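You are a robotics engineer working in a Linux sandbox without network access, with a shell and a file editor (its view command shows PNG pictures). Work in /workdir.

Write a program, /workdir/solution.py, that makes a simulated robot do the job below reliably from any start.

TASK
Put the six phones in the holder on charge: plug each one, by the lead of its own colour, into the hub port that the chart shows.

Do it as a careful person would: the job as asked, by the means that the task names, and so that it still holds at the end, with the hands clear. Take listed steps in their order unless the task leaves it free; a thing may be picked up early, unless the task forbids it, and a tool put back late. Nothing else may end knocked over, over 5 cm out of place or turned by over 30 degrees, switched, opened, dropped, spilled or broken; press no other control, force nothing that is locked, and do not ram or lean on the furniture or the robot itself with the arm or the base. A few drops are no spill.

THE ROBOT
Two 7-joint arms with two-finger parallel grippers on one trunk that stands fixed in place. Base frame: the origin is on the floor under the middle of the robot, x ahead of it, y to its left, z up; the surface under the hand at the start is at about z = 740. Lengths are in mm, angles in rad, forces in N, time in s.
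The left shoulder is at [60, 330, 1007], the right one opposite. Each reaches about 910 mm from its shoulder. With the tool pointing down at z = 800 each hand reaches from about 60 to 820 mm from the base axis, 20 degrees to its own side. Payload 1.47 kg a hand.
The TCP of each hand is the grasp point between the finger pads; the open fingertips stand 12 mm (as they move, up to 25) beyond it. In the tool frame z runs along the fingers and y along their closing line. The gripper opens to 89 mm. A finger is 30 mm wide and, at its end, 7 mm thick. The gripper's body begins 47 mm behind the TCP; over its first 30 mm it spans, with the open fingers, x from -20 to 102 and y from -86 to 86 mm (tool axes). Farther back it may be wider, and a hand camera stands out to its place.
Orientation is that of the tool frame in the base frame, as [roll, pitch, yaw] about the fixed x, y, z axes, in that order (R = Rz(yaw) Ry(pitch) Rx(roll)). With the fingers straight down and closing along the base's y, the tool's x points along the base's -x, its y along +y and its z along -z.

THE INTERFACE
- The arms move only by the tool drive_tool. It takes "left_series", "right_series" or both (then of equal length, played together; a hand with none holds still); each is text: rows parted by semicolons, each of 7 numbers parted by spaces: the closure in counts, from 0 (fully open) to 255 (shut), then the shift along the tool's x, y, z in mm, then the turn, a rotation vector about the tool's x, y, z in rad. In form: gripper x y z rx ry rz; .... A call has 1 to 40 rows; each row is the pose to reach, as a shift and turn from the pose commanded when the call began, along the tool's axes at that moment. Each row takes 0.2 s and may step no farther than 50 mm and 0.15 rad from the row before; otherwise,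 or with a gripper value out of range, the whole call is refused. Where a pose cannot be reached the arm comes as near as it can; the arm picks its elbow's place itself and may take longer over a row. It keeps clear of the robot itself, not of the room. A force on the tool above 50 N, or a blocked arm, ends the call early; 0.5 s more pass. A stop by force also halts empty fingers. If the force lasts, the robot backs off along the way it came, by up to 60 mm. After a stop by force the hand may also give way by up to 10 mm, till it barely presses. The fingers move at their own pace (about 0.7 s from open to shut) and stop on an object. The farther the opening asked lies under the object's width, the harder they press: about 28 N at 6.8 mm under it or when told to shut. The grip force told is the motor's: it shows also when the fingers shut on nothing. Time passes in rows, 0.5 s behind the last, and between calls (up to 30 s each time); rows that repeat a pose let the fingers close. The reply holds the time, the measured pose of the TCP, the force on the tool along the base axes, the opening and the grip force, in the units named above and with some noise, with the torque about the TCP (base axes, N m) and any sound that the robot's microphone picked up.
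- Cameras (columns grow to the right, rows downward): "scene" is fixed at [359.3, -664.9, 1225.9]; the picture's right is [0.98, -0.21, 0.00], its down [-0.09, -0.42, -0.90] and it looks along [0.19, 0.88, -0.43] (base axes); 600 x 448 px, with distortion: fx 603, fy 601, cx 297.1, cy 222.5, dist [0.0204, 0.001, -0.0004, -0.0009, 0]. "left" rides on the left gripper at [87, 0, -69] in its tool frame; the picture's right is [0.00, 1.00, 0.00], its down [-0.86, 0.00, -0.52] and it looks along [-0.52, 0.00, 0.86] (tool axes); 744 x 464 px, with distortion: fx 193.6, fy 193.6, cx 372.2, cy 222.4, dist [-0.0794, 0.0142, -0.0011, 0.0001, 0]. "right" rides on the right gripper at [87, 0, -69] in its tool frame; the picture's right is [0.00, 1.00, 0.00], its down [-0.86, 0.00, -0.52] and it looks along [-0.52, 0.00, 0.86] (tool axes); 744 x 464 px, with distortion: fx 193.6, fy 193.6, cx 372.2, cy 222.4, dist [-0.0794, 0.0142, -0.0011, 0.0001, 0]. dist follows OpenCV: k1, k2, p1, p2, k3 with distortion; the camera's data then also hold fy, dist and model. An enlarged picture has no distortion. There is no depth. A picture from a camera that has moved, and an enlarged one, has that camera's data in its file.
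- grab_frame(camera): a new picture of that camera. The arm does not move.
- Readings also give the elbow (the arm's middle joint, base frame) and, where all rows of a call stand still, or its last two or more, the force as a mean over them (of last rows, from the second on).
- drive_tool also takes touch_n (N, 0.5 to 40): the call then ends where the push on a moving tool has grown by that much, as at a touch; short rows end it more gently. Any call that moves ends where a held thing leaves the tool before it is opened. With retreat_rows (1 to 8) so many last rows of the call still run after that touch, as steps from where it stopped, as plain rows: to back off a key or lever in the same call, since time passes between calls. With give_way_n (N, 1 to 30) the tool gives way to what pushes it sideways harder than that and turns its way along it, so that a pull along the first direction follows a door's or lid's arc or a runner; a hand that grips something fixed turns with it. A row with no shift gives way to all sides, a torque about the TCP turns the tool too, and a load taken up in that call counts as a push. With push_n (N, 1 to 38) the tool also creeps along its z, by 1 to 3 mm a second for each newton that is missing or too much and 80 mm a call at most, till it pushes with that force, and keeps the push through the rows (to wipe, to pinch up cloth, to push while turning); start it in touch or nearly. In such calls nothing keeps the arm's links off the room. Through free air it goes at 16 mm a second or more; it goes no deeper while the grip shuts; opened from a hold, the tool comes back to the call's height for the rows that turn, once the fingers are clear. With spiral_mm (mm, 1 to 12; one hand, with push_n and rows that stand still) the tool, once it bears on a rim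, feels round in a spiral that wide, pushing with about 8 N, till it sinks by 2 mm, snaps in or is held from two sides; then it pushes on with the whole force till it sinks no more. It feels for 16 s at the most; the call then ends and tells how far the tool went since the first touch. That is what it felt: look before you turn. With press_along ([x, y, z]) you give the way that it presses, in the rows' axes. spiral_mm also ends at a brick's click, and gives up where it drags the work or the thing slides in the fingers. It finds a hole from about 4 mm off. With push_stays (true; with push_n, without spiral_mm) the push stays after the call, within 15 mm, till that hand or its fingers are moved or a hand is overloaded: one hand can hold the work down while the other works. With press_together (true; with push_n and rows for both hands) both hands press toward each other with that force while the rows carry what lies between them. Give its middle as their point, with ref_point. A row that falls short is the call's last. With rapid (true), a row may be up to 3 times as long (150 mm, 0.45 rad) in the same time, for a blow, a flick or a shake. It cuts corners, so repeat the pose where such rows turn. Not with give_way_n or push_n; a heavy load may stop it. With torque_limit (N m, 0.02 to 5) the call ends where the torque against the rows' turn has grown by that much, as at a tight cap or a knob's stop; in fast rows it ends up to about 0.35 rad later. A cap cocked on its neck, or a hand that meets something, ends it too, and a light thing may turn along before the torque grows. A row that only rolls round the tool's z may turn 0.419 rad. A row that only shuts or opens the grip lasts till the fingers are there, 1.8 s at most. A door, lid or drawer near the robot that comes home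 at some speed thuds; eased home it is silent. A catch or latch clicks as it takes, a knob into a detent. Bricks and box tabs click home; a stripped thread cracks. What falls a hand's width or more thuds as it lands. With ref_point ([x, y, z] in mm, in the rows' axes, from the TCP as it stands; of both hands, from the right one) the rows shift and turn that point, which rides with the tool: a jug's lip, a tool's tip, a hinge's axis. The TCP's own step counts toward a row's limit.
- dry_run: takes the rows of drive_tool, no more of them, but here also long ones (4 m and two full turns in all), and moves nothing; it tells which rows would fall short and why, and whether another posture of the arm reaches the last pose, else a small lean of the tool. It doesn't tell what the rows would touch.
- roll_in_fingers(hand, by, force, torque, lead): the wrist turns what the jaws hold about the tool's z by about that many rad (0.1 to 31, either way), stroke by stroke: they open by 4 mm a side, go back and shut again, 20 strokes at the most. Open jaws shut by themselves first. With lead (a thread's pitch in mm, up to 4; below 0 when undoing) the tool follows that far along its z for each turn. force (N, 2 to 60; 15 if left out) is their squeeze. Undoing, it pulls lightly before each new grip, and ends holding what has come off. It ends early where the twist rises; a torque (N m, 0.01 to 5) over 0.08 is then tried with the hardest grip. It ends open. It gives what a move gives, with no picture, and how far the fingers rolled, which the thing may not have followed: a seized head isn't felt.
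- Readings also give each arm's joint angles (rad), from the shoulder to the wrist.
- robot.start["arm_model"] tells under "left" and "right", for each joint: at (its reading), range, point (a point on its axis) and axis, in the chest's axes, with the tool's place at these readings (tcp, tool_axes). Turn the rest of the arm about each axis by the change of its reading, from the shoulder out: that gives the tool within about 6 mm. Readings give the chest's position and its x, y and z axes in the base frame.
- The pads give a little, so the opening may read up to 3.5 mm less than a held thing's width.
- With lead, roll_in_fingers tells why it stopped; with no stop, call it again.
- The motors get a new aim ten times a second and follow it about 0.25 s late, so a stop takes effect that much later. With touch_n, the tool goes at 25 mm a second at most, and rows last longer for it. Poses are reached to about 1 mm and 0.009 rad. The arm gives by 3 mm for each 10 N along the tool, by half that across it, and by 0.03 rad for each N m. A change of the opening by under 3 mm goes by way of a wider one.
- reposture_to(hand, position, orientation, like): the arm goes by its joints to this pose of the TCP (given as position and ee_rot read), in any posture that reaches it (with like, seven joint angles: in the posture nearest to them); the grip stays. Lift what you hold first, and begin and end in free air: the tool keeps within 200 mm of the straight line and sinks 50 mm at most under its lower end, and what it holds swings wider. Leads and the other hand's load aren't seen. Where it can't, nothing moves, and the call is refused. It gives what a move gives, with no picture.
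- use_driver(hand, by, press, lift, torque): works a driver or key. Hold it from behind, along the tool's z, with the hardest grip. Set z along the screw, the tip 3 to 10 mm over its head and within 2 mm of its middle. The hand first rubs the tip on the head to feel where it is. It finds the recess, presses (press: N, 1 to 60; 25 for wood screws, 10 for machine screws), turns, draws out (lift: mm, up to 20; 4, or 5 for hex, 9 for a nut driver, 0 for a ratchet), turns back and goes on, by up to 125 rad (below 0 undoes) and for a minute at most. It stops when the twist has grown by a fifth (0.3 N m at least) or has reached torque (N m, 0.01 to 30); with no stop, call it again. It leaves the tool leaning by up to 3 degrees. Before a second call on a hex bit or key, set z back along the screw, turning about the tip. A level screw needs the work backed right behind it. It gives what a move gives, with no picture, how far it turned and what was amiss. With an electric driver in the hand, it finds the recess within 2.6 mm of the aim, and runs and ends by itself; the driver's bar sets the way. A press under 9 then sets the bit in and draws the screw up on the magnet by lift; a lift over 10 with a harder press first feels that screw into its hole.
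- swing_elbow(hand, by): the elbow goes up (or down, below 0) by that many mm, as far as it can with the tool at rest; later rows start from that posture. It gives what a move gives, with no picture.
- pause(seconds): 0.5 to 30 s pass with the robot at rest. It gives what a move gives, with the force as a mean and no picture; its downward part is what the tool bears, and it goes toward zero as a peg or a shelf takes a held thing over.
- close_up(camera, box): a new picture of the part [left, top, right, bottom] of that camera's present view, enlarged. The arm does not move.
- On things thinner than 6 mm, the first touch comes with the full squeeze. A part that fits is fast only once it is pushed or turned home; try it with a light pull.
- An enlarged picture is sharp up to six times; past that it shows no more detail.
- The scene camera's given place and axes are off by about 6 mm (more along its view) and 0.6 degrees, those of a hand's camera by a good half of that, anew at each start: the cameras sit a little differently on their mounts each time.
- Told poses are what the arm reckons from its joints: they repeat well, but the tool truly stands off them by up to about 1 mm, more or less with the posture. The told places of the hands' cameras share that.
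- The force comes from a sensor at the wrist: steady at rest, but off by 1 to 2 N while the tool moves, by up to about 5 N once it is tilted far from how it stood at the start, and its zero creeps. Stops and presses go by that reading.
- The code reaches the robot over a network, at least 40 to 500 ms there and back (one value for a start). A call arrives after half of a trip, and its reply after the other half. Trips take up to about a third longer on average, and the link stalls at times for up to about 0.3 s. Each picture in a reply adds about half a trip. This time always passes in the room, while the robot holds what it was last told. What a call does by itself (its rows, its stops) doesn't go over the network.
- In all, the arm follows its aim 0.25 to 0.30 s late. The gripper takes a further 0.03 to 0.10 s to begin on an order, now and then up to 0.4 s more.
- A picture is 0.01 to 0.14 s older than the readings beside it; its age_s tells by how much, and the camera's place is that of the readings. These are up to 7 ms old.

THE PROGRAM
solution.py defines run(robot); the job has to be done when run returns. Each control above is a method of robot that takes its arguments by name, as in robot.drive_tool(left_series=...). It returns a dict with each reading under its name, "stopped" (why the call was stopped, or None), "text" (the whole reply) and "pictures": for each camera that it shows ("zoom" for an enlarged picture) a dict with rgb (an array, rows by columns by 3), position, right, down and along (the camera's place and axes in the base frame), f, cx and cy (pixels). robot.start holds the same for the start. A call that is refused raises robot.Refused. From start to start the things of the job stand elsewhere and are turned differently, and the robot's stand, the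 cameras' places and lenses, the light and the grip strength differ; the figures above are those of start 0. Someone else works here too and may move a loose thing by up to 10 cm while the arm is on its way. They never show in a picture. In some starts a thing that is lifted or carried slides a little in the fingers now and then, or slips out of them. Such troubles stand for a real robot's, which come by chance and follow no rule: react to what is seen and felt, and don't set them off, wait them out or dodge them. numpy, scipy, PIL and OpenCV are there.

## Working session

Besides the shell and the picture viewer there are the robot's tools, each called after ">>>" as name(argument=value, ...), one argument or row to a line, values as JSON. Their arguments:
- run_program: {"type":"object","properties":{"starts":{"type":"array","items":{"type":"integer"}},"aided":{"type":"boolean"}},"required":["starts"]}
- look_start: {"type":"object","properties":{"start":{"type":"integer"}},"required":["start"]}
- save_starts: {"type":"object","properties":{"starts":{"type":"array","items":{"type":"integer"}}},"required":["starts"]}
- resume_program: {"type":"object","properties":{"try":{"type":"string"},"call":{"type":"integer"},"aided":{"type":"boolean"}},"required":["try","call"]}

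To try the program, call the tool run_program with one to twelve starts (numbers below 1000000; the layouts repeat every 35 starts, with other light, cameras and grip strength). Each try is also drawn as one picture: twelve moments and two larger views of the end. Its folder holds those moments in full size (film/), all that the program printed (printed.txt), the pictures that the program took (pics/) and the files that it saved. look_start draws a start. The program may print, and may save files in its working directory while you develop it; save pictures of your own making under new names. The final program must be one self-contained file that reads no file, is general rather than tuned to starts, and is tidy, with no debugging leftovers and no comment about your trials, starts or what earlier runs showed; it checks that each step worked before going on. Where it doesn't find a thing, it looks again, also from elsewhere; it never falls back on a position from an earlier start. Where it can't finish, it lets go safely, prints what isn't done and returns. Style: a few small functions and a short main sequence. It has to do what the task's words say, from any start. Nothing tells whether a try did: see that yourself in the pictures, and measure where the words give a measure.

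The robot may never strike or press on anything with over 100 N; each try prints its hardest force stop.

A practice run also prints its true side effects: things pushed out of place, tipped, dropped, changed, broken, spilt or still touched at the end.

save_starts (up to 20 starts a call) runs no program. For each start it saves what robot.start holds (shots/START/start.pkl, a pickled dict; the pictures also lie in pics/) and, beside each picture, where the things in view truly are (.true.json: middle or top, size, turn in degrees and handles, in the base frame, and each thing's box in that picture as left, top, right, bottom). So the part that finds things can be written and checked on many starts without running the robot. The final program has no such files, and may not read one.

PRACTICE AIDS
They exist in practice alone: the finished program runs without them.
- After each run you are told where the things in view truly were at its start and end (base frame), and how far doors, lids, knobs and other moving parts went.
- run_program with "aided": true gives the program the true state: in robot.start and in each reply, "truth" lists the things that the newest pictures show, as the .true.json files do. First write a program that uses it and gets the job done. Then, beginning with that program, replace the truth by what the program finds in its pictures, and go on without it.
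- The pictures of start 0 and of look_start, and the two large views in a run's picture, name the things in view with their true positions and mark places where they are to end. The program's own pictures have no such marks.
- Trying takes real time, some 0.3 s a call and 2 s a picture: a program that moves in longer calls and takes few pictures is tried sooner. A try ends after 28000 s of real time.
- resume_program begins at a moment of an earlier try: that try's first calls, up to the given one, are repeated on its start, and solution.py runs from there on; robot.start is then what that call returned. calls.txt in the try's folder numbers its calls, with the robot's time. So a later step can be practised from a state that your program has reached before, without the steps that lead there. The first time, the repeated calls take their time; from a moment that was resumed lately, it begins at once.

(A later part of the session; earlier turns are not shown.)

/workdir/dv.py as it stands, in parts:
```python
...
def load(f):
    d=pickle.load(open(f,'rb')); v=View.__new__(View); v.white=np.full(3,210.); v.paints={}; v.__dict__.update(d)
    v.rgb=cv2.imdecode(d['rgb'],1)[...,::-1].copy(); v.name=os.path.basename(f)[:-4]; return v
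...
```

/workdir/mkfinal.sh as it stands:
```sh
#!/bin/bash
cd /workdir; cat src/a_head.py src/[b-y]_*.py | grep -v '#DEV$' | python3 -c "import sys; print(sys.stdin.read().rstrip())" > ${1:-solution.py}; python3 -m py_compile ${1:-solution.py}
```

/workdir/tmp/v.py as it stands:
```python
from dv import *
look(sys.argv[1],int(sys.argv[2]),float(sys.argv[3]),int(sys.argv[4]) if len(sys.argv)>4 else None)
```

>>> run_program(
  starts=[0,24,2,17,13,19,23,27],
)

```text
start 0: the program ran to its end; ended at 347 s after 224 calls; force stops 0; side effects: none; picture: runs/039_start0/film.png
truly, at the start (base frame, mm): red charging lead middle [612.0, 402.0, 743.0]; red wide plug middle [728.0, 427.0, 744.0], turned -86.0 degrees; red small plug middle [730.0, 391.0, 744.0], turned -86.0 degrees; blue charging lead middle [477.0, 390.0, 742.0]; blue wide plug middle [598.0, 386.0, 744.0], turned -101.0 degrees; blue small plug middle [594.0, 350.0, 745.0], turned -101.0 degrees; green charging lead middle [501.0, 265.0, 742.0]; green wide plug middle [615.0, 301.0, 744.0], turned -81.0 degrees; green small plug middle [621.0, 266.0, 744.0], turned -81.0 degrees; yellow charging lead middle [564.0, -6.0, 742.0]; yellow wide plug middle [643.0, 87.0, 744.0], turned -68.0 degrees; yellow small plug middle [656.0, 54.0, 744.0], turned -68.0 degrees; white charging lead middle [507.0, -99.0, 742.0]; white wide plug middle [627.0, -98.0, 744.0], turned -98.0 degrees; white small plug middle [625.0, -134.0, 745.0], turned -98.0 degrees; purple charging lead middle [579.0, -159.0, 742.0]
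truly, at the end (base frame, mm): red charging lead middle [397.0, 157.0, 743.0]; red wide plug middle [437.0, -21.0, 747.0], turned 26.0 degrees; red small plug middle [495.0, 318.0, 744.0], turned 155.0 degrees; blue charging lead middle [477.0, 390.0, 742.0]; blue wide plug middle [598.0, 386.0, 744.0], turned -101.0 degrees; blue small plug middle [594.0, 350.0, 745.0], turned -101.0 degrees; green charging lead middle [664.0, 146.0, 881.0]; green wide plug middle [544.0, 113.0, 788.0], turned -90.0 degrees; green small plug middle [705.0, 167.0, 888.0], turned 90.0 degrees; yellow charging lead middle [564.0, -6.0, 742.0]; yellow wide plug middle [643.0, 87.0, 744.0], turned -68.0 degrees; yellow small plug middle [656.0, 54.0, 744.0], turned -68.0 degrees; white charging lead middle [507.0, -99.0, 742.0]; white wide plug middle [627.0, -98.0, 744.0], turned -98.0 degrees; white small plug middle [625.0, -134.0, 745.0], turned -98.0 degrees; purple charging lead middle [579.0, -159.0, 742.0]

start 24: the program ran to its end; ended at 511 s after 290 calls; force stops 0; side effects: none; picture: runs/039_start24/film.png
truly, at the start (base frame, mm): red charging lead middle [525.0, 334.0, 745.0]; red wide plug middle [628.0, 391.0, 744.0], turned -68.0 degrees; red small plug middle [641.0, 358.0, 744.0], turned -68.0 degrees; blue charging lead middle [447.0, 340.0, 742.0]; blue wide plug middle [567.0, 339.0, 744.0], turned -99.0 degrees; blue small plug middle [565.0, 303.0, 745.0], turned -99.0 degrees; green charging lead middle [506.0, 224.0, 742.0]; green wide plug middle [582.0, 171.0, 744.0], turned -90.0 degrees; green small plug middle [582.0, 135.0, 744.0], turned -90.0 degrees; yellow charging lead middle [487.0, -53.0, 742.0]; yellow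 wide plug middle [602.0, -14.0, 744.0], turned -105.0 degrees; yellow small plug middle [592.0, -49.0, 744.0], turned -105.0 degrees; white charging lead middle [478.0, -181.0, 742.0]; white wide plug middle [588.0, -156.0, 744.0], turned -71.0 degrees; white small plug middle [603.0, -189.0, 745.0], turned -71.0 degrees; purple charging lead middle [331.0, -259.0, 740.0]
truly, at the end (base frame, mm): red charging lead middle [636.0, 184.0, 816.0]; red wide plug middle [610.0, 277.0, 747.0], turned 18.0 degrees; red small plug middle [599.0, 235.0, 756.0], turned 67.0 degrees; blue charging lead middle [593.0, 112.0, 877.0]; blue wide plug middle [494.0, 165.0, 788.0], turned 88.0 degrees; blue small plug middle [655.0, 191.0, 869.0], turned 80.0 degrees; green charging lead middle [591.0, 113.0, 829.0]; green wide plug middle [494.0, 63.0, 788.0], turned -92.0 degrees; green small plug middle [655.0, 117.0, 888.0], turned 90.0 degrees; yellow charging lead middle [487.0, -53.0, 742.0]; yellow wide plug middle [602.0, -14.0, 744.0], turned -105.0 degrees; yellow small plug middle [592.0, -49.0, 744.0], turned -105.0 degrees; white charging lead middle [478.0, -181.0, 742.0]; white wide plug middle [588.0, -156.0, 744.0], turned -71.0 degrees; white small plug middle [603.0, -189.0, 745.0], turned -71.0 degrees; purple charging lead middle [331.0, -259.0, 740.0]

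start 2: the program ran to its end; ended at 430 s after 297 calls; force stops 0; side effects: none; picture: runs/039_start2/film.png
truly, at the start (base frame, mm): red charging lead middle [448.0, 375.0, 742.0]; red wide plug middle [562.0, 415.0, 744.0], turned -79.0 degrees; red small plug middle [568.0, 379.0, 744.0], turned -79.0 degrees; blue charging lead middle [401.0, 295.0, 742.0]; blue wide plug middle [517.0, 327.0, 744.0], turned -83.0 degrees; blue small plug middle [524.0, 292.0, 745.0], turned -83.0 degrees; green charging lead middle [460.0, 222.0, 742.0]; green wide plug middle [576.0, 223.0, 744.0], turned -88.0 degrees; green small plug middle [577.0, 187.0, 744.0], turned -88.0 degrees; yellow charging lead middle [486.0, -12.0, 757.0]; yellow wide plug middle [589.0, -33.0, 744.0], turned -95.0 degrees; yellow small plug middle [586.0, -69.0, 744.0], turned -95.0 degrees; white charging lead middle [414.0, -114.0, 743.0]; white wide plug middle [532.0, -140.0, 744.0], turned -111.0 degrees; white small plug middle [521.0, -173.0, 746.0], turned -112.0 degrees; purple charging lead middle [565.0, -181.0, 742.0]
truly, at the end (base frame, mm): red charging lead middle [448.0, 375.0, 742.0]; red wide plug middle [562.0, 415.0, 744.0], turned -79.0 degrees; red small plug middle [568.0, 379.0, 744.0], turned -79.0 degrees; blue charging lead middle [401.0, 295.0, 742.0]; blue wide plug middle [517.0, 327.0, 744.0], turned -83.0 degrees; blue small plug middle [524.0, 292.0, 745.0], turned -83.0 degrees; green charging lead middle [460.0, 222.0, 742.0]; green wide plug middle [576.0, 223.0, 744.0], turned -88.0 degrees; green small plug middle [577.0, 187.0, 744.0], turned -88.0 degrees; yellow charging lead middle [546.0, 27.0, 847.0]; yellow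 wide plug middle [493.0, 95.0, 790.0], turned 90.0 degrees; yellow small plug middle [655.0, 43.0, 889.0], turned 91.0 degrees; white charging lead middle [423.0, -130.0, 744.0]; white wide plug middle [536.0, -135.0, 744.0], turned -102.0 degrees; white small plug middle [548.0, -135.0, 754.0], turned -85.0 degrees; purple charging lead middle [591.0, -55.0, 842.0]

start 17: the program ran to its end; ended at 426 s after 300 calls; force stops 0; side effects: none; picture: runs/039_start17/film.png
truly, at the start (base frame, mm): red charging lead middle [394.0, 352.0, 742.0]; red wide plug middle [507.0, 394.0, 744.0], turned -78.0 degrees; red small plug middle [514.0, 359.0, 744.0], turned -78.0 degrees; blue charging lead middle [432.0, 263.0, 742.0]; blue wide plug middle [551.0, 275.0, 744.0], turned -93.0 degrees; blue small plug middle [553.0, 239.0, 745.0], turned -93.0 degrees; green charging lead middle [489.0, 235.0, 744.0]; green wide plug middle [569.0, 199.0, 744.0], turned -70.0 degrees; green small plug middle [582.0, 165.0, 744.0], turned -70.0 degrees; yellow charging lead middle [489.0, -51.0, 742.0]; yellow wide plug middle [604.0, -17.0, 744.0], turned -109.0 degrees; yellow small plug middle [592.0, -51.0, 744.0], turned -109.0 degrees; white charging lead middle [351.0, -163.0, 741.0]; white wide plug middle [468.0, -137.0, 744.0], turned -86.0 degrees; white small plug middle [474.0, -173.0, 745.0], turned -86.0 degrees; purple charging lead middle [539.0, -206.0, 742.0]
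truly, at the end (base frame, mm): red charging lead middle [394.0, 352.0, 742.0]; red wide plug middle [507.0, 394.0, 744.0], turned -78.0 degrees; red small plug middle [514.0, 359.0, 744.0], turned -78.0 degrees; blue charging lead middle [432.0, 263.0, 742.0]; blue wide plug middle [551.0, 275.0, 744.0], turned -93.0 degrees; blue small plug middle [553.0, 239.0, 745.0], turned -93.0 degrees; green charging lead middle [489.0, 235.0, 744.0]; green wide plug middle [569.0, 199.0, 744.0], turned -70.0 degrees; green small plug middle [582.0, 165.0, 744.0], turned -70.0 degrees; yellow charging lead middle [595.0, 76.0, 856.0]; yellow wide plug middle [494.0, 97.0, 788.0], turned 90.0 degrees; yellow small plug middle [655.0, 43.0, 888.0], turned 90.0 degrees; white charging lead middle [351.0, -163.0, 741.0]; white wide plug middle [468.0, -137.0, 744.0], turned -86.0 degrees; white small plug middle [474.0, -173.0, 745.0], turned -86.0 degrees; purple charging lead middle [595.0, -52.0, 843.0]

start 13: the program ran to its end; ended at 584 s after 402 calls; force stops 0; side effects: none; picture: runs/039_start13/film.png
truly, at the start (base frame, mm): red charging lead middle [543.0, 339.0, 742.0]; red wide plug middle [657.0, 376.0, 744.0], turned -80.0 degrees; red small plug middle [662.0, 341.0, 744.0], turned -80.0 degrees; blue charging lead middle [377.0, 277.0, 743.0]; blue wide plug middle [488.0, 323.0, 745.0], turned -77.0 degrees; blue small plug middle [501.0, 289.0, 745.0], turned -76.0 degrees; green charging lead middle [470.0, 222.0, 742.0]; green wide plug middle [587.0, 250.0, 744.0], turned -86.0 degrees; green small plug middle [589.0, 214.0, 744.0], turned -86.0 degrees; yellow charging lead middle [462.0, -53.0, 743.0]; yellow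 wide plug middle [579.0, -30.0, 744.0], turned -118.0 degrees; yellow small plug middle [562.0, -61.0, 744.0], turned -118.0 degrees; white charging lead middle [389.0, -153.0, 742.0]; white wide plug middle [507.0, -133.0, 744.0], turned -89.0 degrees; white small plug middle [511.0, -169.0, 745.0], turned -89.0 degrees; purple charging lead middle [542.0, -193.0, 742.0]
truly, at the end (base frame, mm): red charging lead middle [543.0, 337.0, 742.0]; red wide plug middle [657.0, 376.0, 744.0], turned -80.0 degrees; red small plug middle [663.0, 341.0, 744.0], turned -81.0 degrees; blue charging lead middle [617.0, 188.0, 845.0]; blue wide plug middle [494.0, 165.0, 788.0], turned -91.0 degrees; blue small plug middle [655.0, 191.0, 869.0], turned 93.0 degrees; green charging lead middle [470.0, 222.0, 742.0]; green wide plug middle [587.0, 248.0, 744.0], turned -83.0 degrees; green small plug middle [589.0, 214.0, 744.0], turned -86.0 degrees; yellow charging lead middle [593.0, 88.0, 856.0]; yellow wide plug middle [494.0, 97.0, 788.0], turned 90.0 degrees; yellow small plug middle [655.0, 43.0, 888.0], turned 90.0 degrees; white charging lead middle [597.0, -45.0, 839.0]; white wide plug middle [494.0, -5.0, 788.0], turned 90.0 degrees; white small plug middle [655.0, -31.0, 869.0], turned 99.0 degrees; purple charging lead middle [541.0, -194.0, 742.0]

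start 19: the program ran to its end; ended at 590 s after 405 calls; force stops 0; side effects: none; picture: runs/039_start19/film.png
truly, at the start (base frame, mm): red charging lead middle [564.0, 353.0, 741.0]; red wide plug middle [684.0, 362.0, 744.0], turned -95.0 degrees; red small plug middle [681.0, 325.0, 744.0], turned -95.0 degrees; blue charging lead middle [455.0, 314.0, 742.0]; blue wide plug middle [572.0, 284.0, 744.0], turned -113.0 degrees; blue small plug middle [561.0, 250.0, 745.0], turned -113.0 degrees; green charging lead middle [383.0, 127.0, 740.0]; green wide plug middle [481.0, 197.0, 744.0], turned -63.0 degrees; green small plug middle [497.0, 164.0, 744.0], turned -63.0 degrees; yellow charging lead middle [507.0, -143.0, 742.0]; yellow wide plug middle [622.0, -110.0, 744.0], turned -83.0 degrees; yellow small plug middle [627.0, -146.0, 744.0], turned -83.0 degrees; white charging lead middle [475.0, -236.0, 742.0]; white wide plug middle [588.0, -197.0, 744.0], turned -80.0 degrees; white small plug middle [598.0, -232.0, 745.0], turned -80.0 degrees; purple charging lead middle [600.0, -219.0, 746.0]
truly, at the end (base frame, mm): red charging lead middle [564.0, 353.0, 741.0]; red wide plug middle [684.0, 362.0, 744.0], turned -95.0 degrees; red small plug middle [681.0, 325.0, 744.0], turned -95.0 degrees; blue charging lead middle [666.0, 148.0, 871.0]; blue wide plug middle [544.0, 115.0, 788.0], turned -90.0 degrees; blue small plug middle [705.0, 141.0, 869.0], turned 96.0 degrees; green charging lead middle [383.0, 127.0, 740.0]; green wide plug middle [481.0, 196.0, 744.0], turned -63.0 degrees; green small plug middle [497.0, 164.0, 744.0], turned -63.0 degrees; yellow charging lead middle [644.0, -9.0, 845.0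]; yellow wide plug middle [544.0, 47.0, 788.0], turned 90.0 degrees; yellow small plug middle [704.0, -8.0, 888.0], turned 90.0 degrees; white charging lead middle [640.0, -132.0, 850.0]; white wide plug middle [544.0, -55.0, 788.0], turned 90.0 degrees; white small plug middle [705.0, -81.0, 869.0], turned 98.0 degrees; purple charging lead middle [513.0, -193.0, 744.0]

start 23: the program ran to its end; ended at 693 s after 411 calls; force stops 0; side effects: none; picture: runs/039_start23/film.png
truly, at the start (base frame, mm): red charging lead middle [434.0, 397.0, 741.0]; red wide plug middle [550.0, 364.0, 744.0], turned -115.0 degrees; red small plug middle [534.0, 331.0, 744.0], turned -115.0 degrees; blue charging lead middle [508.0, 289.0, 742.0]; blue wide plug middle [624.0, 328.0, 744.0], turned -94.0 degrees; blue small plug middle [625.0, 292.0, 745.0], turned -94.0 degrees; green charging lead middle [493.0, 194.0, 742.0]; green wide plug middle [611.0, 213.0, 744.0], turned -90.0 degrees; green small plug middle [611.0, 177.0, 744.0], turned -90.0 degrees; yellow charging lead middle [486.0, -100.0, 742.0]; yellow wide plug middle [608.0, -105.0, 744.0], turned -116.0 degrees; yellow small plug middle [591.0, -137.0, 744.0], turned -116.0 degrees; white charging lead middle [393.0, -140.0, 741.0]; white wide plug middle [504.0, -187.0, 744.0], turned -122.0 degrees; white small plug middle [487.0, -220.0, 745.0], turned -122.0 degrees; purple charging lead middle [441.0, -273.0, 742.0]
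truly, at the end (base frame, mm): red charging lead middle [434.0, 397.0, 741.0]; red wide plug middle [550.0, 364.0, 744.0], turned -115.0 degrees; red small plug middle [534.0, 331.0, 744.0], turned -115.0 degrees; blue charging lead middle [659.0, 120.0, 872.0]; blue wide plug middle [544.0, 115.0, 788.0], turned 90.0 degrees; blue small plug middle [705.0, 141.0, 869.0], turned 81.0 degrees; green charging lead middle [654.0, 32.0, 887.0]; green wide plug middle [544.0, 13.0, 788.0], turned -90.0 degrees; green small plug middle [705.0, 67.0, 888.0], turned 90.0 degrees; yellow charging lead middle [486.0, -100.0, 742.0]; yellow wide plug middle [608.0, -105.0, 744.0], turned -116.0 degrees; yellow small plug middle [592.0, -137.0, 744.0], turned -116.0 degrees; white charging lead middle [647.0, -97.0, 834.0]; white wide plug middle [544.0, -55.0, 788.0], turned 91.0 degrees; white small plug middle [705.0, -81.0, 869.0], turned 84.0 degrees; purple charging lead middle [441.0, -273.0, 742.0]

start 27: the program ran to its end; ended at 654 s after 393 calls; force stops 0; side effects: none; picture: runs/039_start27/film.png
truly, at the start (base frame, mm): red charging lead middle [496.0, 431.0, 741.0]; red wide plug middle [615.0, 415.0, 744.0], turned -107.0 degrees; red small plug middle [604.0, 381.0, 744.0], turned -107.0 degrees; blue charging lead middle [456.0, 270.0, 742.0]; blue wide plug middle [562.0, 327.0, 744.0], turned -70.0 degrees; blue small plug middle [577.0, 295.0, 745.0], turned -70.0 degrees; green charging lead middle [560.0, 242.0, 746.0]; green wide plug middle [621.0, 189.0, 744.0], turned -94.0 degrees; green small plug middle [618.0, 153.0, 744.0], turned -94.0 degrees; yellow charging lead middle [533.0, -69.0, 742.0]; yellow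 wide plug middle [621.0, 6.0, 744.0], turned -100.0 degrees; yellow small plug middle [615.0, -29.0, 744.0], turned -100.0 degrees; white charging lead middle [520.0, -76.0, 744.0]; white wide plug middle [636.0, -112.0, 744.0], turned -127.0 degrees; white small plug middle [617.0, -143.0, 745.0], turned -127.0 degrees; purple charging lead middle [417.0, -272.0, 741.0]
truly, at the end (base frame, mm): red charging lead middle [496.0, 431.0, 741.0]; red wide plug middle [615.0, 415.0, 744.0], turned -107.0 degrees; red small plug middle [604.0, 381.0, 744.0], turned -107.0 degrees; blue charging lead middle [668.0, 189.0, 842.0]; blue wide plug middle [544.0, 165.0, 788.0], turned -91.0 degrees; blue small plug middle [705.0, 191.0, 869.0], turned 98.0 degrees; green charging lead middle [645.0, 108.0, 831.0]; green wide plug middle [544.0, 63.0, 788.0], turned 89.0 degrees; green small plug middle [705.0, 117.0, 888.0], turned 89.0 degrees; yellow charging lead middle [533.0, -69.0, 742.0]; yellow wide plug middle [621.0, 6.0, 744.0], turned -100.0 degrees; yellow small plug middle [615.0, -29.0, 744.0], turned -100.0 degrees; white charging lead middle [647.0, -37.0, 839.0]; white wide plug middle [544.0, -5.0, 788.0], turned 90.0 degrees; white small plug middle [705.0, -31.0, 869.0], turned 100.0 degrees; purple charging lead middle [417.0, -272.0, 741.0]
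```

```bash
cd /workdir && for s in 0 24 2 17 13 19 23 27; do echo == $s; grep "WEDGE\|SETBACK\|=====\|HEARD\|ERROR" runs/039_start$s/log.txt | awk '/=====/{printf "%s:%s%s ", substr($2,1,2), $3, $4; next} /WEDGE.*18\./{printf "<%s> ", $NF; next} /WEDGE skip/{printf "SKIP-%s ", $3; next} /WEDGE/{next} /HEARD/{printf "(%s) ", $2; next} {printf "[%s] ", substr($0,9,40)}'; echo; done; grep -h WEDGE runs/039_start{13,23,2}/log.txt | cut -c1-130 | head -40
```

```text
== 0
gr:unplug0 (pop) <1> gr:hand_over0 gr:plug_in0 gr:plug_in0 [something lies close beside it] SKIP-blue SKIP-red 
== 24
gr:unplug0 (pop) <1> gr:hand_over0 gr:plug_in0 gr:plug_in0 bl:unplug0 (pop) <1> bl:hand_over0 bl:plug_in0 bl:plug_in0 [it lies out of sight or out of reach] SKIP-red 
== 2
ye:unplug0 (pop) <1> ye:hand_over0 ye:plug_in0 ye:plug_in0 [something lies close beside it] SKIP-white pu:unplug0 (pop) <1> pu:hand_over0 pu:plug_in0 pu:plug_in0 
== 17
ye:unplug0 (pop) <1> ye:hand_over0 ye:plug_in0 ye:plug_in0 [something lies close beside it] SKIP-white pu:unplug0 (pop) <1> pu:hand_over0 pu:plug_in0 pu:plug_in0 
== 13
ye:unplug0 (pop) <1> ye:hand_over0 ye:plug_in0 ye:plug_in0 bl:unplug0 (pop) <1> bl:hand_over0 bl:plug_in0 bl:plug_in0 wh:unplug0 (pop) <1> wh:hand_over0 wh:plug_in0 wh:plug_in0 
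== 19
ye:unplug0 (pop) <1> ye:hand_over0 ye:plug_in0 ye:plug_in0 bl:unplug0 (pop) <1> bl:hand_over0 bl:plug_in0 bl:plug_in0 wh:unplug0 (pop) <1> wh:hand_over0 wh:plug_in0 wh:plug_in0 
== 23
gr:unplug0 (pop) <1> gr:hand_over0 gr:plug_in0 gr:plug_in0 wh:unplug0 (pop) <1> wh:hand_over0 wh:plug_in0 wh:plug_in0 bl:unplug0 (pop) <1> bl:hand_over0 bl:plug_in0 bl:plug_in0 
== 27
gr:unplug0 (pop) <1> gr:hand_over0 gr:plug_in0 gr:plug_in0 wh:unplug0 (pop) <1> wh:hand_over0 wh:plug_in0 wh:plug_in0 bl:unplug0 (pop) <1> bl:hand_over0 bl:plug_in0 bl:plug_in0 
WEDGE yellow [ 0. 11.  0.] [-7.4  4.6 25.2] [-2.2 -8.9  3.2] 12.9 0
WEDGE yellow [ 0.  0. 18.] [-9.4 11.  42.5] [-0.2 -0.7  0. ] 12.9 1
WEDGE yellow [ -0. -11.  -0.] [-8.9 -0.1 42.6] [-0.2 -0.6  0.2] 12.9 1
WEDGE blue [ 0. 11.  0.] [-9.6  3.5 25.2] [  1.7 -10.   -0.7] 9.5 0
WEDGE blue [ 0.  0. 18.] [-9.3 10.7 42.1] [ 0.8 -0.6 -1.5] 9.5 1
WEDGE blue [ -0. -11.  -0.] [-9.2  0.3 42.4] [ 0.7 -0.8 -1.4] 9.5 1
WEDGE white [ 0. 11.  0.] [-8.4  4.  25.2] [-1.8 -9.5  2.3] 9.5 0
WEDGE white [ 0.  0. 18.] [-10.3  11.7  42.5] [-0.6 -0.5  0.1] 9.5 1
WEDGE white [ -0. -11.  -0.] [-9.3 -0.1 42.3] [-0.7 -0.4  0.2] 9.5 1
WEDGE green [ 0. 11.  0.] [-10.3   3.4  24.8] [ 0.6 -9.   1.4] 12.8 0
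WEDGE green [ 0.  0. 18.] [-9.6 10.9 41.7] [ 0.1 -0.2  0.1] 12.8 1
WEDGE green [ -0. -11.  -0.] [-9.9 -1.  42.8] [0. 0. 0.] 12.8 1
WEDGE white [ 0. 11.  0.] [-8.3  2.7 25.5] [ -0.9 -11.7   0.8] 9.6 0
WEDGE white [ 0.  0. 18.] [-9.5 10.8 42.6] [ 0.9 -2.  -1.9] 9.6 1
WEDGE white [ -0. -11.  -0.] [-9.7 -0.2 42.7] [ 0.9 -2.2 -1.9] 9.6 1
WEDGE blue [ 0. 11.  0.] [-10.   3.  25.] [ 0.6 -8.2  0.5] 9.6 0
WEDGE blue [ 0.  0. 18.] [-9.8 10.6 42.3] [ 0.   0.2 -0.2] 9.6 1
WEDGE blue [ -0. -11.  -0.] [-9.9 -0.4 42.1] [ 0.3  0.2 -0.4] 9.6 1
WEDGE yellow [ 0. 11.  0.] [-7.3  2.6 24.9] [-3.1 -8.2  2.3] 12.9 0
WEDGE yellow [ 0.  0. 18.] [-9.7 10.8 42.4] [-0.1  3.  -0.8] 12.9 1
WEDGE yellow [ -0. -11.  -0.] [-9.4 -0.5 42.5] [ 0.   2.8 -1. ] 12.9 1
WEDGE skip white
WEDGE purple [ 0. 11.  0.] [-8.3  2.9 26.6] [-1.4 -6.1  2.8] 12.9 0
WEDGE purple [ 0.  0. 18.] [-8.9 10.2 43.3] [ 0.1  2.9 -0.8] 12.9 1
WEDGE purple [ -0. -11.  -0.] [-9.7 -0.7 43.3] [ 0.   2.9 -0.9] 12.9 1
```

```bash
cd /workdir; cp -r src tmp/src_v65; export PYTHONPATH=$PYTHONPATH:/workdir:/workdir/tmp; ls runs/039_start2 runs/039_start2/film | tr '\n' ' '; grep -n "SEAT\|rim\|poke\|socket\|AGAIN\|SNAP" runs/039_start2/log.txt | cut -c1-140; python3 tmp/v.py "039_start2/*shot*" 3 0.8
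```

```text
runs/039_start2: 001_search_yellow.pkl 002_close_yellow.pkl 003_held_yellow.pkl 004_socket_yellow.pkl 005_seated_yellow.pkl 006_shot.pkl 007_shot.pkl 008_hang_yellow.pkl 009_hang_yellow.pkl 010_hang_yellow.pkl 011_hang_yellow.pkl 012_near_yellow.pkl 013_held_yellow.pkl 014_socket_yellow.pkl 015_seated_yellow.pkl 016_held_yellow.pkl 017_socket_yellow.pkl 018_seated_yellow.pkl 019_scene.pkl 020_shot.pkl 021_search_white.pkl 022_close_white.pkl 023_search_purple.pkl 024_close_purple.pkl 025_held_purple.pkl 026_socket_purple.pkl 027_seated_purple.pkl 028_shot.pkl 029_shot.pkl 030_hang_purple.pkl 031_hang_purple.pkl 032_near_purple.pkl 033_held_purple.pkl 034_socket_purple.pkl 035_seated_purple.pkl 036_held_purple.pkl 037_socket_purple.pkl 038_seated_purple.pkl 039_scene.pkl 040_shot.pkl calls.txt film film.png log.txt pics printed.txt solution.py  runs/039_start2/film: 00_0s.png 01_25s.png 02_47s.png 03_76s.png 04_98s.png 05_123s.png 06_157s.png 07_196s.png 08_250s.png 09_309s.png 10_383s.png 11_430s.png 74:socket [-1.8  0.4  0. ] 1.0 
77:poke 3.1 stopped in row 9 (right hand):
80:rim 0.6 
82:SEAT the yellow lead's plug for the phone 8.0 snap [[0.2, 0.0, -6.6]]  it sank and bears again, or is held from two sides; the com
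83:SNAPPED
146:socket [-0.4 -1.   0. ] 0.94 
149:poke 1.6 stopped in row 8 (left hand): 
152:rim 0.5 stopped in row 4 (left hand): 
154:SEAT the yellow lead's plug for the hub 8.9 snap [[-0.6, 0.3, -6.0]] it sank and bears again, or is held from two sides; the comm
155:SNAPPED
173:socket [ 1.  -0.4  0. ] 1.0 
176:poke -0.2 stopped in row 8 (right hand):
179:rim 0.2 
181:SEAT the yellow lead's plug for the phone 6.9 snap [[0.0, 0.4, -5.4]]  it sank and bears again, or is held from two sides; the com
182:SNAPPED
234:socket [-1.6 -0.2  0. ] 1.0 
237:poke 3.0 stopped in row 9 (right hand):
240:rim 0.7 
242:SEAT the purple lead's plug for the phone 7.6 snap [[-0.6, 0.1, -6.3]]  it sank and bears again, or is held from two sides; the com
243:SNAPPED
297:socket [-0.4 -1.   0. ] 0.9 
300:poke 0.1 stopped in row 7 (left hand): 
303:rim 1.3 
305:SEAT the purple lead's plug for the hub 9.3 snap [[-0.5, -0.4, -6.9]] it sank and bears again, or is held from two sides; the comm
306:SNAPPED
326:socket [0.2 0.  0. ] 1.0 
329:poke -0.7 stopped in row 7 (right hand):
332:rim 0.9 stopped in row 4 (right hand):
334:SEAT the purple lead's plug for the phone 6.7 snap [[0.0, -0.1, -5.1]]  it sank and bears again, or is held from two sides; the com
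335:SNAPPED
```

View /workdir/tmp/a.png

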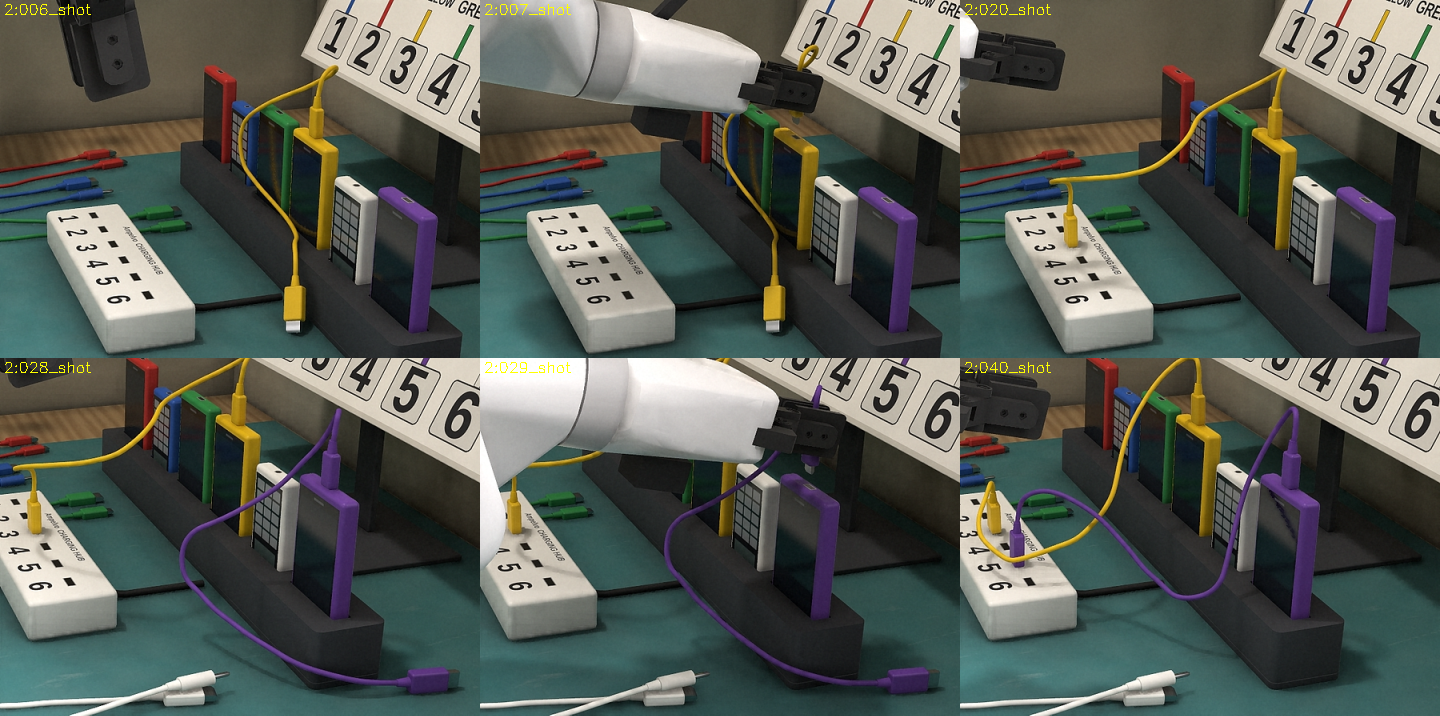

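```bash
cd /workdir && export PYTHONPATH=$PYTHONPATH:/workdir:/workdir/tmp; python3 - <<'E'
import pickle,cv2,numpy as np
ims=[]
for n in ('020_shot','040_shot'):
    d=pickle.load(open(f'runs/039_start2/{n}.pkl','rb')); im=cv2.imdecode(d['rgb'],1); h,w=im.shape[:2]
    c=im[int(h*.3):int(h*.8), 0:int(w*.37)]; ims.append(cv2.resize(c,None,fx=2.4,fy=2.4,interpolation=cv2.INTER_CUBIC))
for n in ('034_socket_purple','035_seated_purple'):
    d=pickle.load(open(f'runs/039_start2/{n}.pkl','rb')); im=cv2.imdecode(d['rgb'],1); s=ims[0].shape[0]/im.shape[0]; ims.append(cv2.resize(im,(int(im.shape[1]*s),ims[0].shape[0])))
a=np.hstack(ims[:2]); b=np.hstack(ims[2:]); b=cv2.resize(b,(a.shape[1],int(b.shape[0]*a.shape[1]/b.shape[1])))
cv2.imwrite('tmp/a.png',np.vstack([a,b]))
E
sed -n 286,345p runs/039_start2/log.txt | cut -c1-150 | grep -v "^ *repo" | cut -c1-135
```

```text
near 0.25 [-0.44  0.03 -0.03] 0.69 
  move l t=372.6 rt=472 p=[ 471.1 -151.1  869. ] err=[0.5 0.2 0.4] [-0.   -0.    0.01] F=[ 0.6  0.5 -0.8] w=50.5 q=[ 1.11  0.72  0.13  
  move l t=374.0 rt=473 p=[ 471.1 -151.   869.1] err=  F=[ 0.4  0.4 -0.9] w=16.0 q=[ 1.11  0.72  0.13  1.74 -1.62  1.37  2.42] {} 
width 16.0
===== purple plug_in 0 374.0 call 252
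  move l t=378.0 rt=479 p=[484.4  29.5 893.2] err=[ 0.  -0.7  0.1] [ 0.    0.01 -0.  ] F=[ 0.2 -0.1 -0.6] w=16.0 q=[ 0.33  0.21  0.6   
held 0.84 moved [-0.3 -0.6 -0.2] 
  move l t=379.8 rt=484 p=[484.7  30.6 829.7] err=[-0.  -0.2 -0.6] [ 0. -0.  0.] F=[ 0.5  0.1 -0.7] w=16.0 q=[ 0.38  0.44  0.55  2.45 -
socket [-0.4 -1.   0. ] 0.9 
  move l t=380.9 rt=487 p=[470.7  29.9 816.9] err=[0.4 0.1 0.6] [-0.01 -0.    0.  ] F=[ 0.5  0.2 -0.5] w=16.0 q=[ 0.41  0.48  0.56  2.4
  move l t=383.0 rt=490 p=[471.6  30.1 808.2] err=[1.3 0.3 9.9] [-0.01 -0.    0.  ] F=[0.8 0.6 0. ] w=16.0 q=[ 0.42  0.52  0.55  2.45 -
poke 0.1 stopped in row 7 (left hand): 
  move l t=384.0 rt=493 p=[482.9  30.  813.1] err=[-1.5  0.2 -0.1] [ 0.01 -0.    0.  ] F=[ 0.6  0.1 -0.7] w=16.0 q=[ 0.4   0.5   0.54  
  move l t=385.4 rt=496 p=[484.6  29.  806.9] err=[ 0.2 -0.8  0.7] [ 0.    0.01 -0.  ] F=[-0.1  0.2  1.7] w=16.0 q=[ 0.4   0.52  0.53  
rim 1.3 
  move l t=388.6 rt=502 p=[484.   28.5 798.9] err=  F=[0.1 0.2 1.6] w=16.0 q=[ 0.42  0.56  0.52  2.41 -2.22  1.4   2.79] {'push_n': 18,
SEAT the purple lead's plug for the hub 9.3 snap [[-0.5, -0.4, -6.9]] it sank and bears again, or is held from two sides; the comm
SNAPPED

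  move l t=389.9 rt=505 p=[484.1  28.6 798.9] err=  F=[ 0.7  0.3 -0.4] w=21.7 q=[ 0.42  0.56  0.52  2.41 -2.23  1.4   2.79] {} 
  move l t=391.4 rt=507 p=[445.9  29.8 803.8] err=[1.8 1.2 0.9]  F=[2.8 1.9 0.8] w=21.3 q=[ 0.46  0.52  0.58  2.49 -2.14  1.46  2.82] {
  move l t=392.8 rt=510 p=[419.1  29.1 837. ] err=[-1.8 -0.7 -1.8]  F=[ 1.3  0.4 -0.2] w=21.7 q=[ 0.46  0.38  0.66  2.56 -2.02  1.41  2
withdraw left 1 0
  move l t=394.6 rt=513 p=[359.4  28.8 917.6] err=[ 0.3 -0.3  0.6] [-0.  0. -0.] F=[ 0.3  0.1 -0.6] w=21.7 q=[ 0.49 -0.06  0.8   2.68 -
===== purple plug_in 0 394.6 call 268
REFUSED 4 right [ 0.52 -0.16 -0.07  2.26 -0.11  0.36 -1.41] [ 0.61  0.05 -0.1   2.4   0.37 -0.32 -0.85] [-0.2  -0.62  0.    2.45  0.04 
  move r t=408.2 rt=533 p=[ 644.5 -104.5  965.7] err=[ 0.4 -1.  -0.1] [-0. -0.  0.] F=[-0.1  2.7 -0.6] w=12.9 q=[ 0.7   0.53 -0.06  2.1
held 0.78 moved [-0.9  0.8 -0.4] 
  move r t=409.6 rt=536 p=[ 643.9 -104.   930.6] err=[-1.1  0.3  0.4] [-0. -0.  0.] F=[-0.1  2.6 -0.7] w=12.9 q=[ 0.69  0.63 -0.05  2.1
socket [0.2 0.  0. ] 1.0 
  move r t=410.7 rt=539 p=[ 645.6 -116.   915.9] err=[ 0.4  0.3 -0.3] [ 0.01 -0.   -0.01] F=[-0.1  2.7 -0.8] w=12.9 q=[ 0.66  0.66 -0.0
  move r t=412.7 rt=541 p=[ 645.6 -116.4  908.9] err=[ 0.4 -0.1 10.7] [-0.  0.  0.] F=[0.1 2.8 0.2] w=12.9 q=[ 0.66  0.68 -0.06  2.17  
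poke -0.7 stopped in row 7 (right hand):
  move r t=413.7 rt=543 p=[ 644.4 -103.8  913.9] err=[-0.5  0.5  0. ] [-0.  0.  0.] F=[ 0.1  2.6 -0.8] w=12.9 q=[ 0.68  0.68 -0.05  2.1
  move r t=415.4 rt=545 p=[ 644.9 -104.7  908. ] err=[ 0.  -0.4  1.1] [-0.  0.  0.] F=[0.  3.2 0.3] w=12.9 q=[ 0.68  0.69 -0.05  2.14  
rim 0.9 stopped in row 4 (right hand):
  move r t=418.2 rt=549 p=[ 645.6 -104.8  902.2] err=  F=[-0.1  2.8  0.4] w=12.9 q=[ 0.68  0.72 -0.05  2.13  0.7  -1.08 -0.16] {'push_n
SEAT the purple lead's plug for the phone 6.7 snap [[0.0, -0.1, -5.1]]  it sank and bears again, or is held from two sides; the com
SNAPPED

  move r t=419.6 rt=551 p=[ 645.7 -104.8  902.2] err=  F=[-0.2  2.6 -0.5] w=18.2 q=[ 0.68  0.72 -0.05  2.13  0.7  -1.08 -0.16] {} 
  move r t=421.0 rt=553 p=[ 605.6 -105.3  906.2] err=[-0.1 -0.5  0. ]  F=[ 0.2  2.8 -0.6] w=18.6 q=[ 0.71  0.65 -0.02  2.26  0.74 -1.15
  move r t=422.5 rt=554 p=[ 581.2 -104.9  941.2] err=[0.6 0.4 0. ]  F=[ 0.2  2.7 -0.7] w=18.6 q=[ 0.74  0.51 -0.    2.35  0.81 -1.13 -0
withdraw right 1 0
  move r t=424.6 rt=555 p=[ 443.2 -105.5  955. ] err=[-0.2 -0.6 -0.3] [-0. -0. -0.] F=[ 0.   2.9 -0.7] w=18.6 q=[ 0.91  0.32  0.17  2.6
END cpu 22 real 561
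```

View /workdir/tmp/a.png

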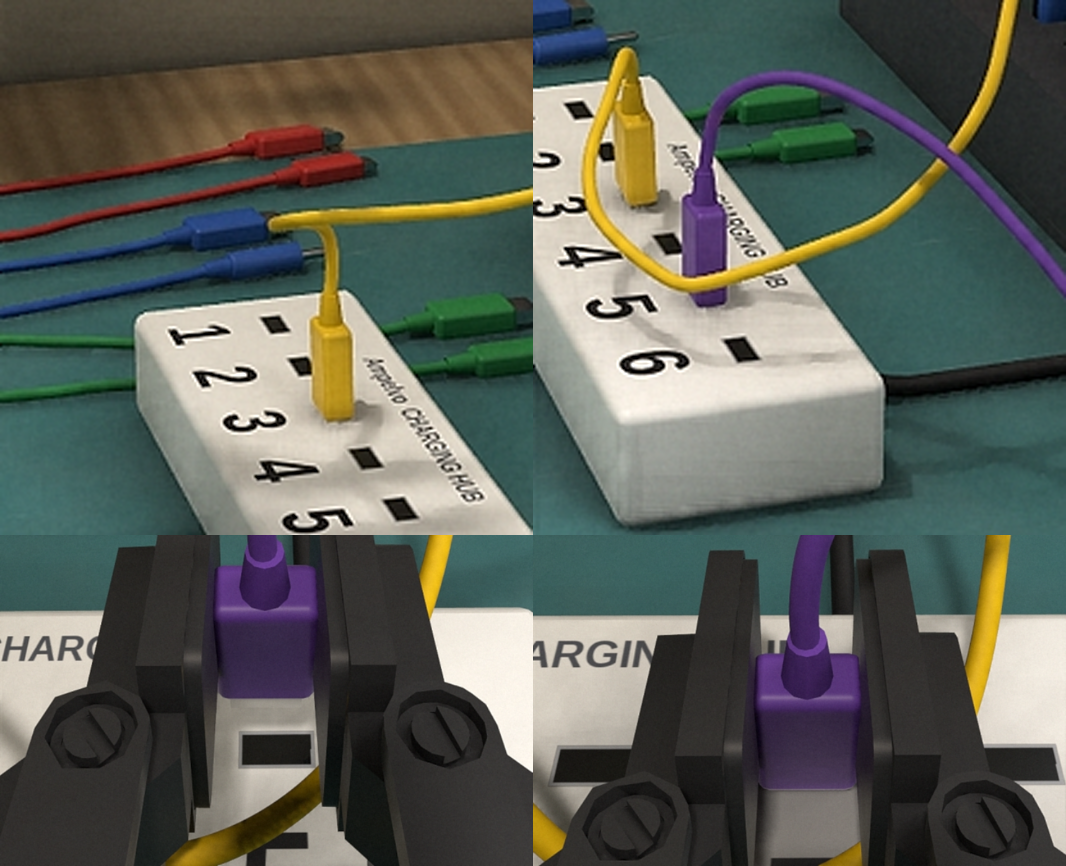

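```bash
cd /workdir && ./mkfinal.sh && wc solution.py && grep -n "DEV\|note(\|dump(\|log(\|open(\|pickle\|truth\|tag()" solution.py; awk 'length>120' solution.py | wc -l; python3 -m pyflakes solution.py 2>&1 | head; sed -n '/^# ---- .*[Pp]icture/,/^# ---- The bench/p' solution.py; grep -n "^# ----" solution.py
```

```text
 1528 10055 74253 solution.py
0
python3.13: No module named pyflakes
# ---- Pictures --------------------------------------------------------------------------------------------------------

class View:
    """A picture of a hand's camera, placed with the correction of that camera's mount."""

    def __init__(self, picture, hand):
        self.rgb, self.white, self.paints = np.asarray(picture["rgb"]), hand.white, {}
        self.focal = np.array([picture["f"], picture.get("fy", picture["f"])])
        self.centre = np.array([picture["cx"], picture["cy"]])
        self.dist = np.array(picture.get("dist", np.zeros(5)), float)
        self.told = np.array(picture["position"]), np.column_stack([picture[k] for k in ("right", "down", "along")])
        self.place(hand.mount)

    def place(self, mount):
        self.eye, self.axes = self.told[0] + self.told[1] @ mount[:3], self.told[1] @ turn(mount[3:])
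        return self

    def project(self, points):
        local = (np.asarray(points, float) - self.eye) @ self.axes
        xy = local[..., :2] / np.maximum(local[..., 2:], 1)
        r2 = np.minimum((xy ** 2).sum(-1, keepdims=True), 9)
        k1, k2, p1, p2, _ = self.dist
        xy = xy * (1 + k1 * r2 + k2 * r2 ** 2 + 2 * (xy @ [p2, p1])[..., None]) + r2 * [p2, p1]
        return xy * self.focal + self.centre

    def ray(self, point):
        return unit(point - self.eye)

    def shows(self, points):
        pixels = self.project(points)
        return ((pixels > 0) & (pixels < self.rgb.shape[1::-1])).all(-1)

    def sample(self, points, image):
        return pick(image, self.project(points))

    def paint(self, colour):
        """For each pixel about 1 where it shows that colour, and about 0 elsewhere."""
        if colour not in self.paints:
            rgb = cv2.GaussianBlur(self.rgb.astype(np.float32), (0, 0), 0.7) / self.white
            light = rgb.mean(-1)
            tint = (rgb - light[..., None]) / (light[..., None] + 0.04)
            if colour == "white":
                amount = light * (2.9 - 5.4 * np.linalg.norm(tint, axis=-1)) - 0.5
            else:
                hue = np.array(PAINTS[colour]) / np.mean(PAINTS[colour]) - 1
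                along, across = tint @ unit(hue), tint @ unit(np.cross(hue, np.ones(3)))
                amount = (along - 1.3 * abs(across)) / np.linalg.norm(hue) * 1.4
            self.paints[colour] = np.clip(amount, 0, 1).astype(np.float32)
        return self.paints[colour]


def pick(image, pixels):
    flat = pixels.reshape(-1, pixels.shape[-2], 2).astype(np.float32)
    values = cv2.remap(image, flat, None, cv2.INTER_LINEAR, borderMode=cv2.BORDER_REPLICATE)
    return values.reshape(pixels.shape[:-1] + image.shape[2:])


def sheet(middle, half_height, half_width, step, up=X, left=Y):
    """A grid of points in a plane, laid out like a picture of it."""
    rows = step * np.arange(round(half_height / step), -round(half_height / step) - 1, -1)[:, None, None]
    columns = step * np.arange(round(half_width / step), -round(half_width / step) - 1, -1)[None, :, None]
    return middle + rows * up + columns * left


def best_match(image, pattern, grid):
    """The grid point on which a pattern fits the image best, and how well."""
    _, score, _, (column, row) = cv2.minMaxLoc(cv2.matchTemplate(image, pattern, cv2.TM_CCOEFF_NORMED))
    return grid[row + pattern.shape[0] // 2, column + pattern.shape[1] // 2], score


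def around(middle, *half):
    """The corners of a box."""
    return middle + np.array(list(itertools.product(*[(-h, h) for h in half])))


# ---- The bench -------------------------------------------------------------------------------------------------------
67:# ---- The arms --------------------------------------------------------------------------------------------------------
355:# ---- Pictures --------------------------------------------------------------------------------------------------------
430:# ---- The bench -------------------------------------------------------------------------------------------------------
476:# ---- Seeing the hub, the phones and the chart ------------------------------------------------------------------------
595:# ---- Seeing plugs ----------------------------------------------------------------------------------------------------
800:# ---- The leads -------------------------------------------------------------------------------------------------------
830:# ---- Looking round ---------------------------------------------------------------------------------------------------
942:# ---- Picking a lead up -----------------------------------------------------------------------------------------------
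1083:# ---- Passing a lead from hand to hand --------------------------------------------------------------------------------
1260:# ---- Plugging in -----------------------------------------------------------------------------------------------------
1444:# ---- The job ---------------------------------------------------------------------------------------------------------
```

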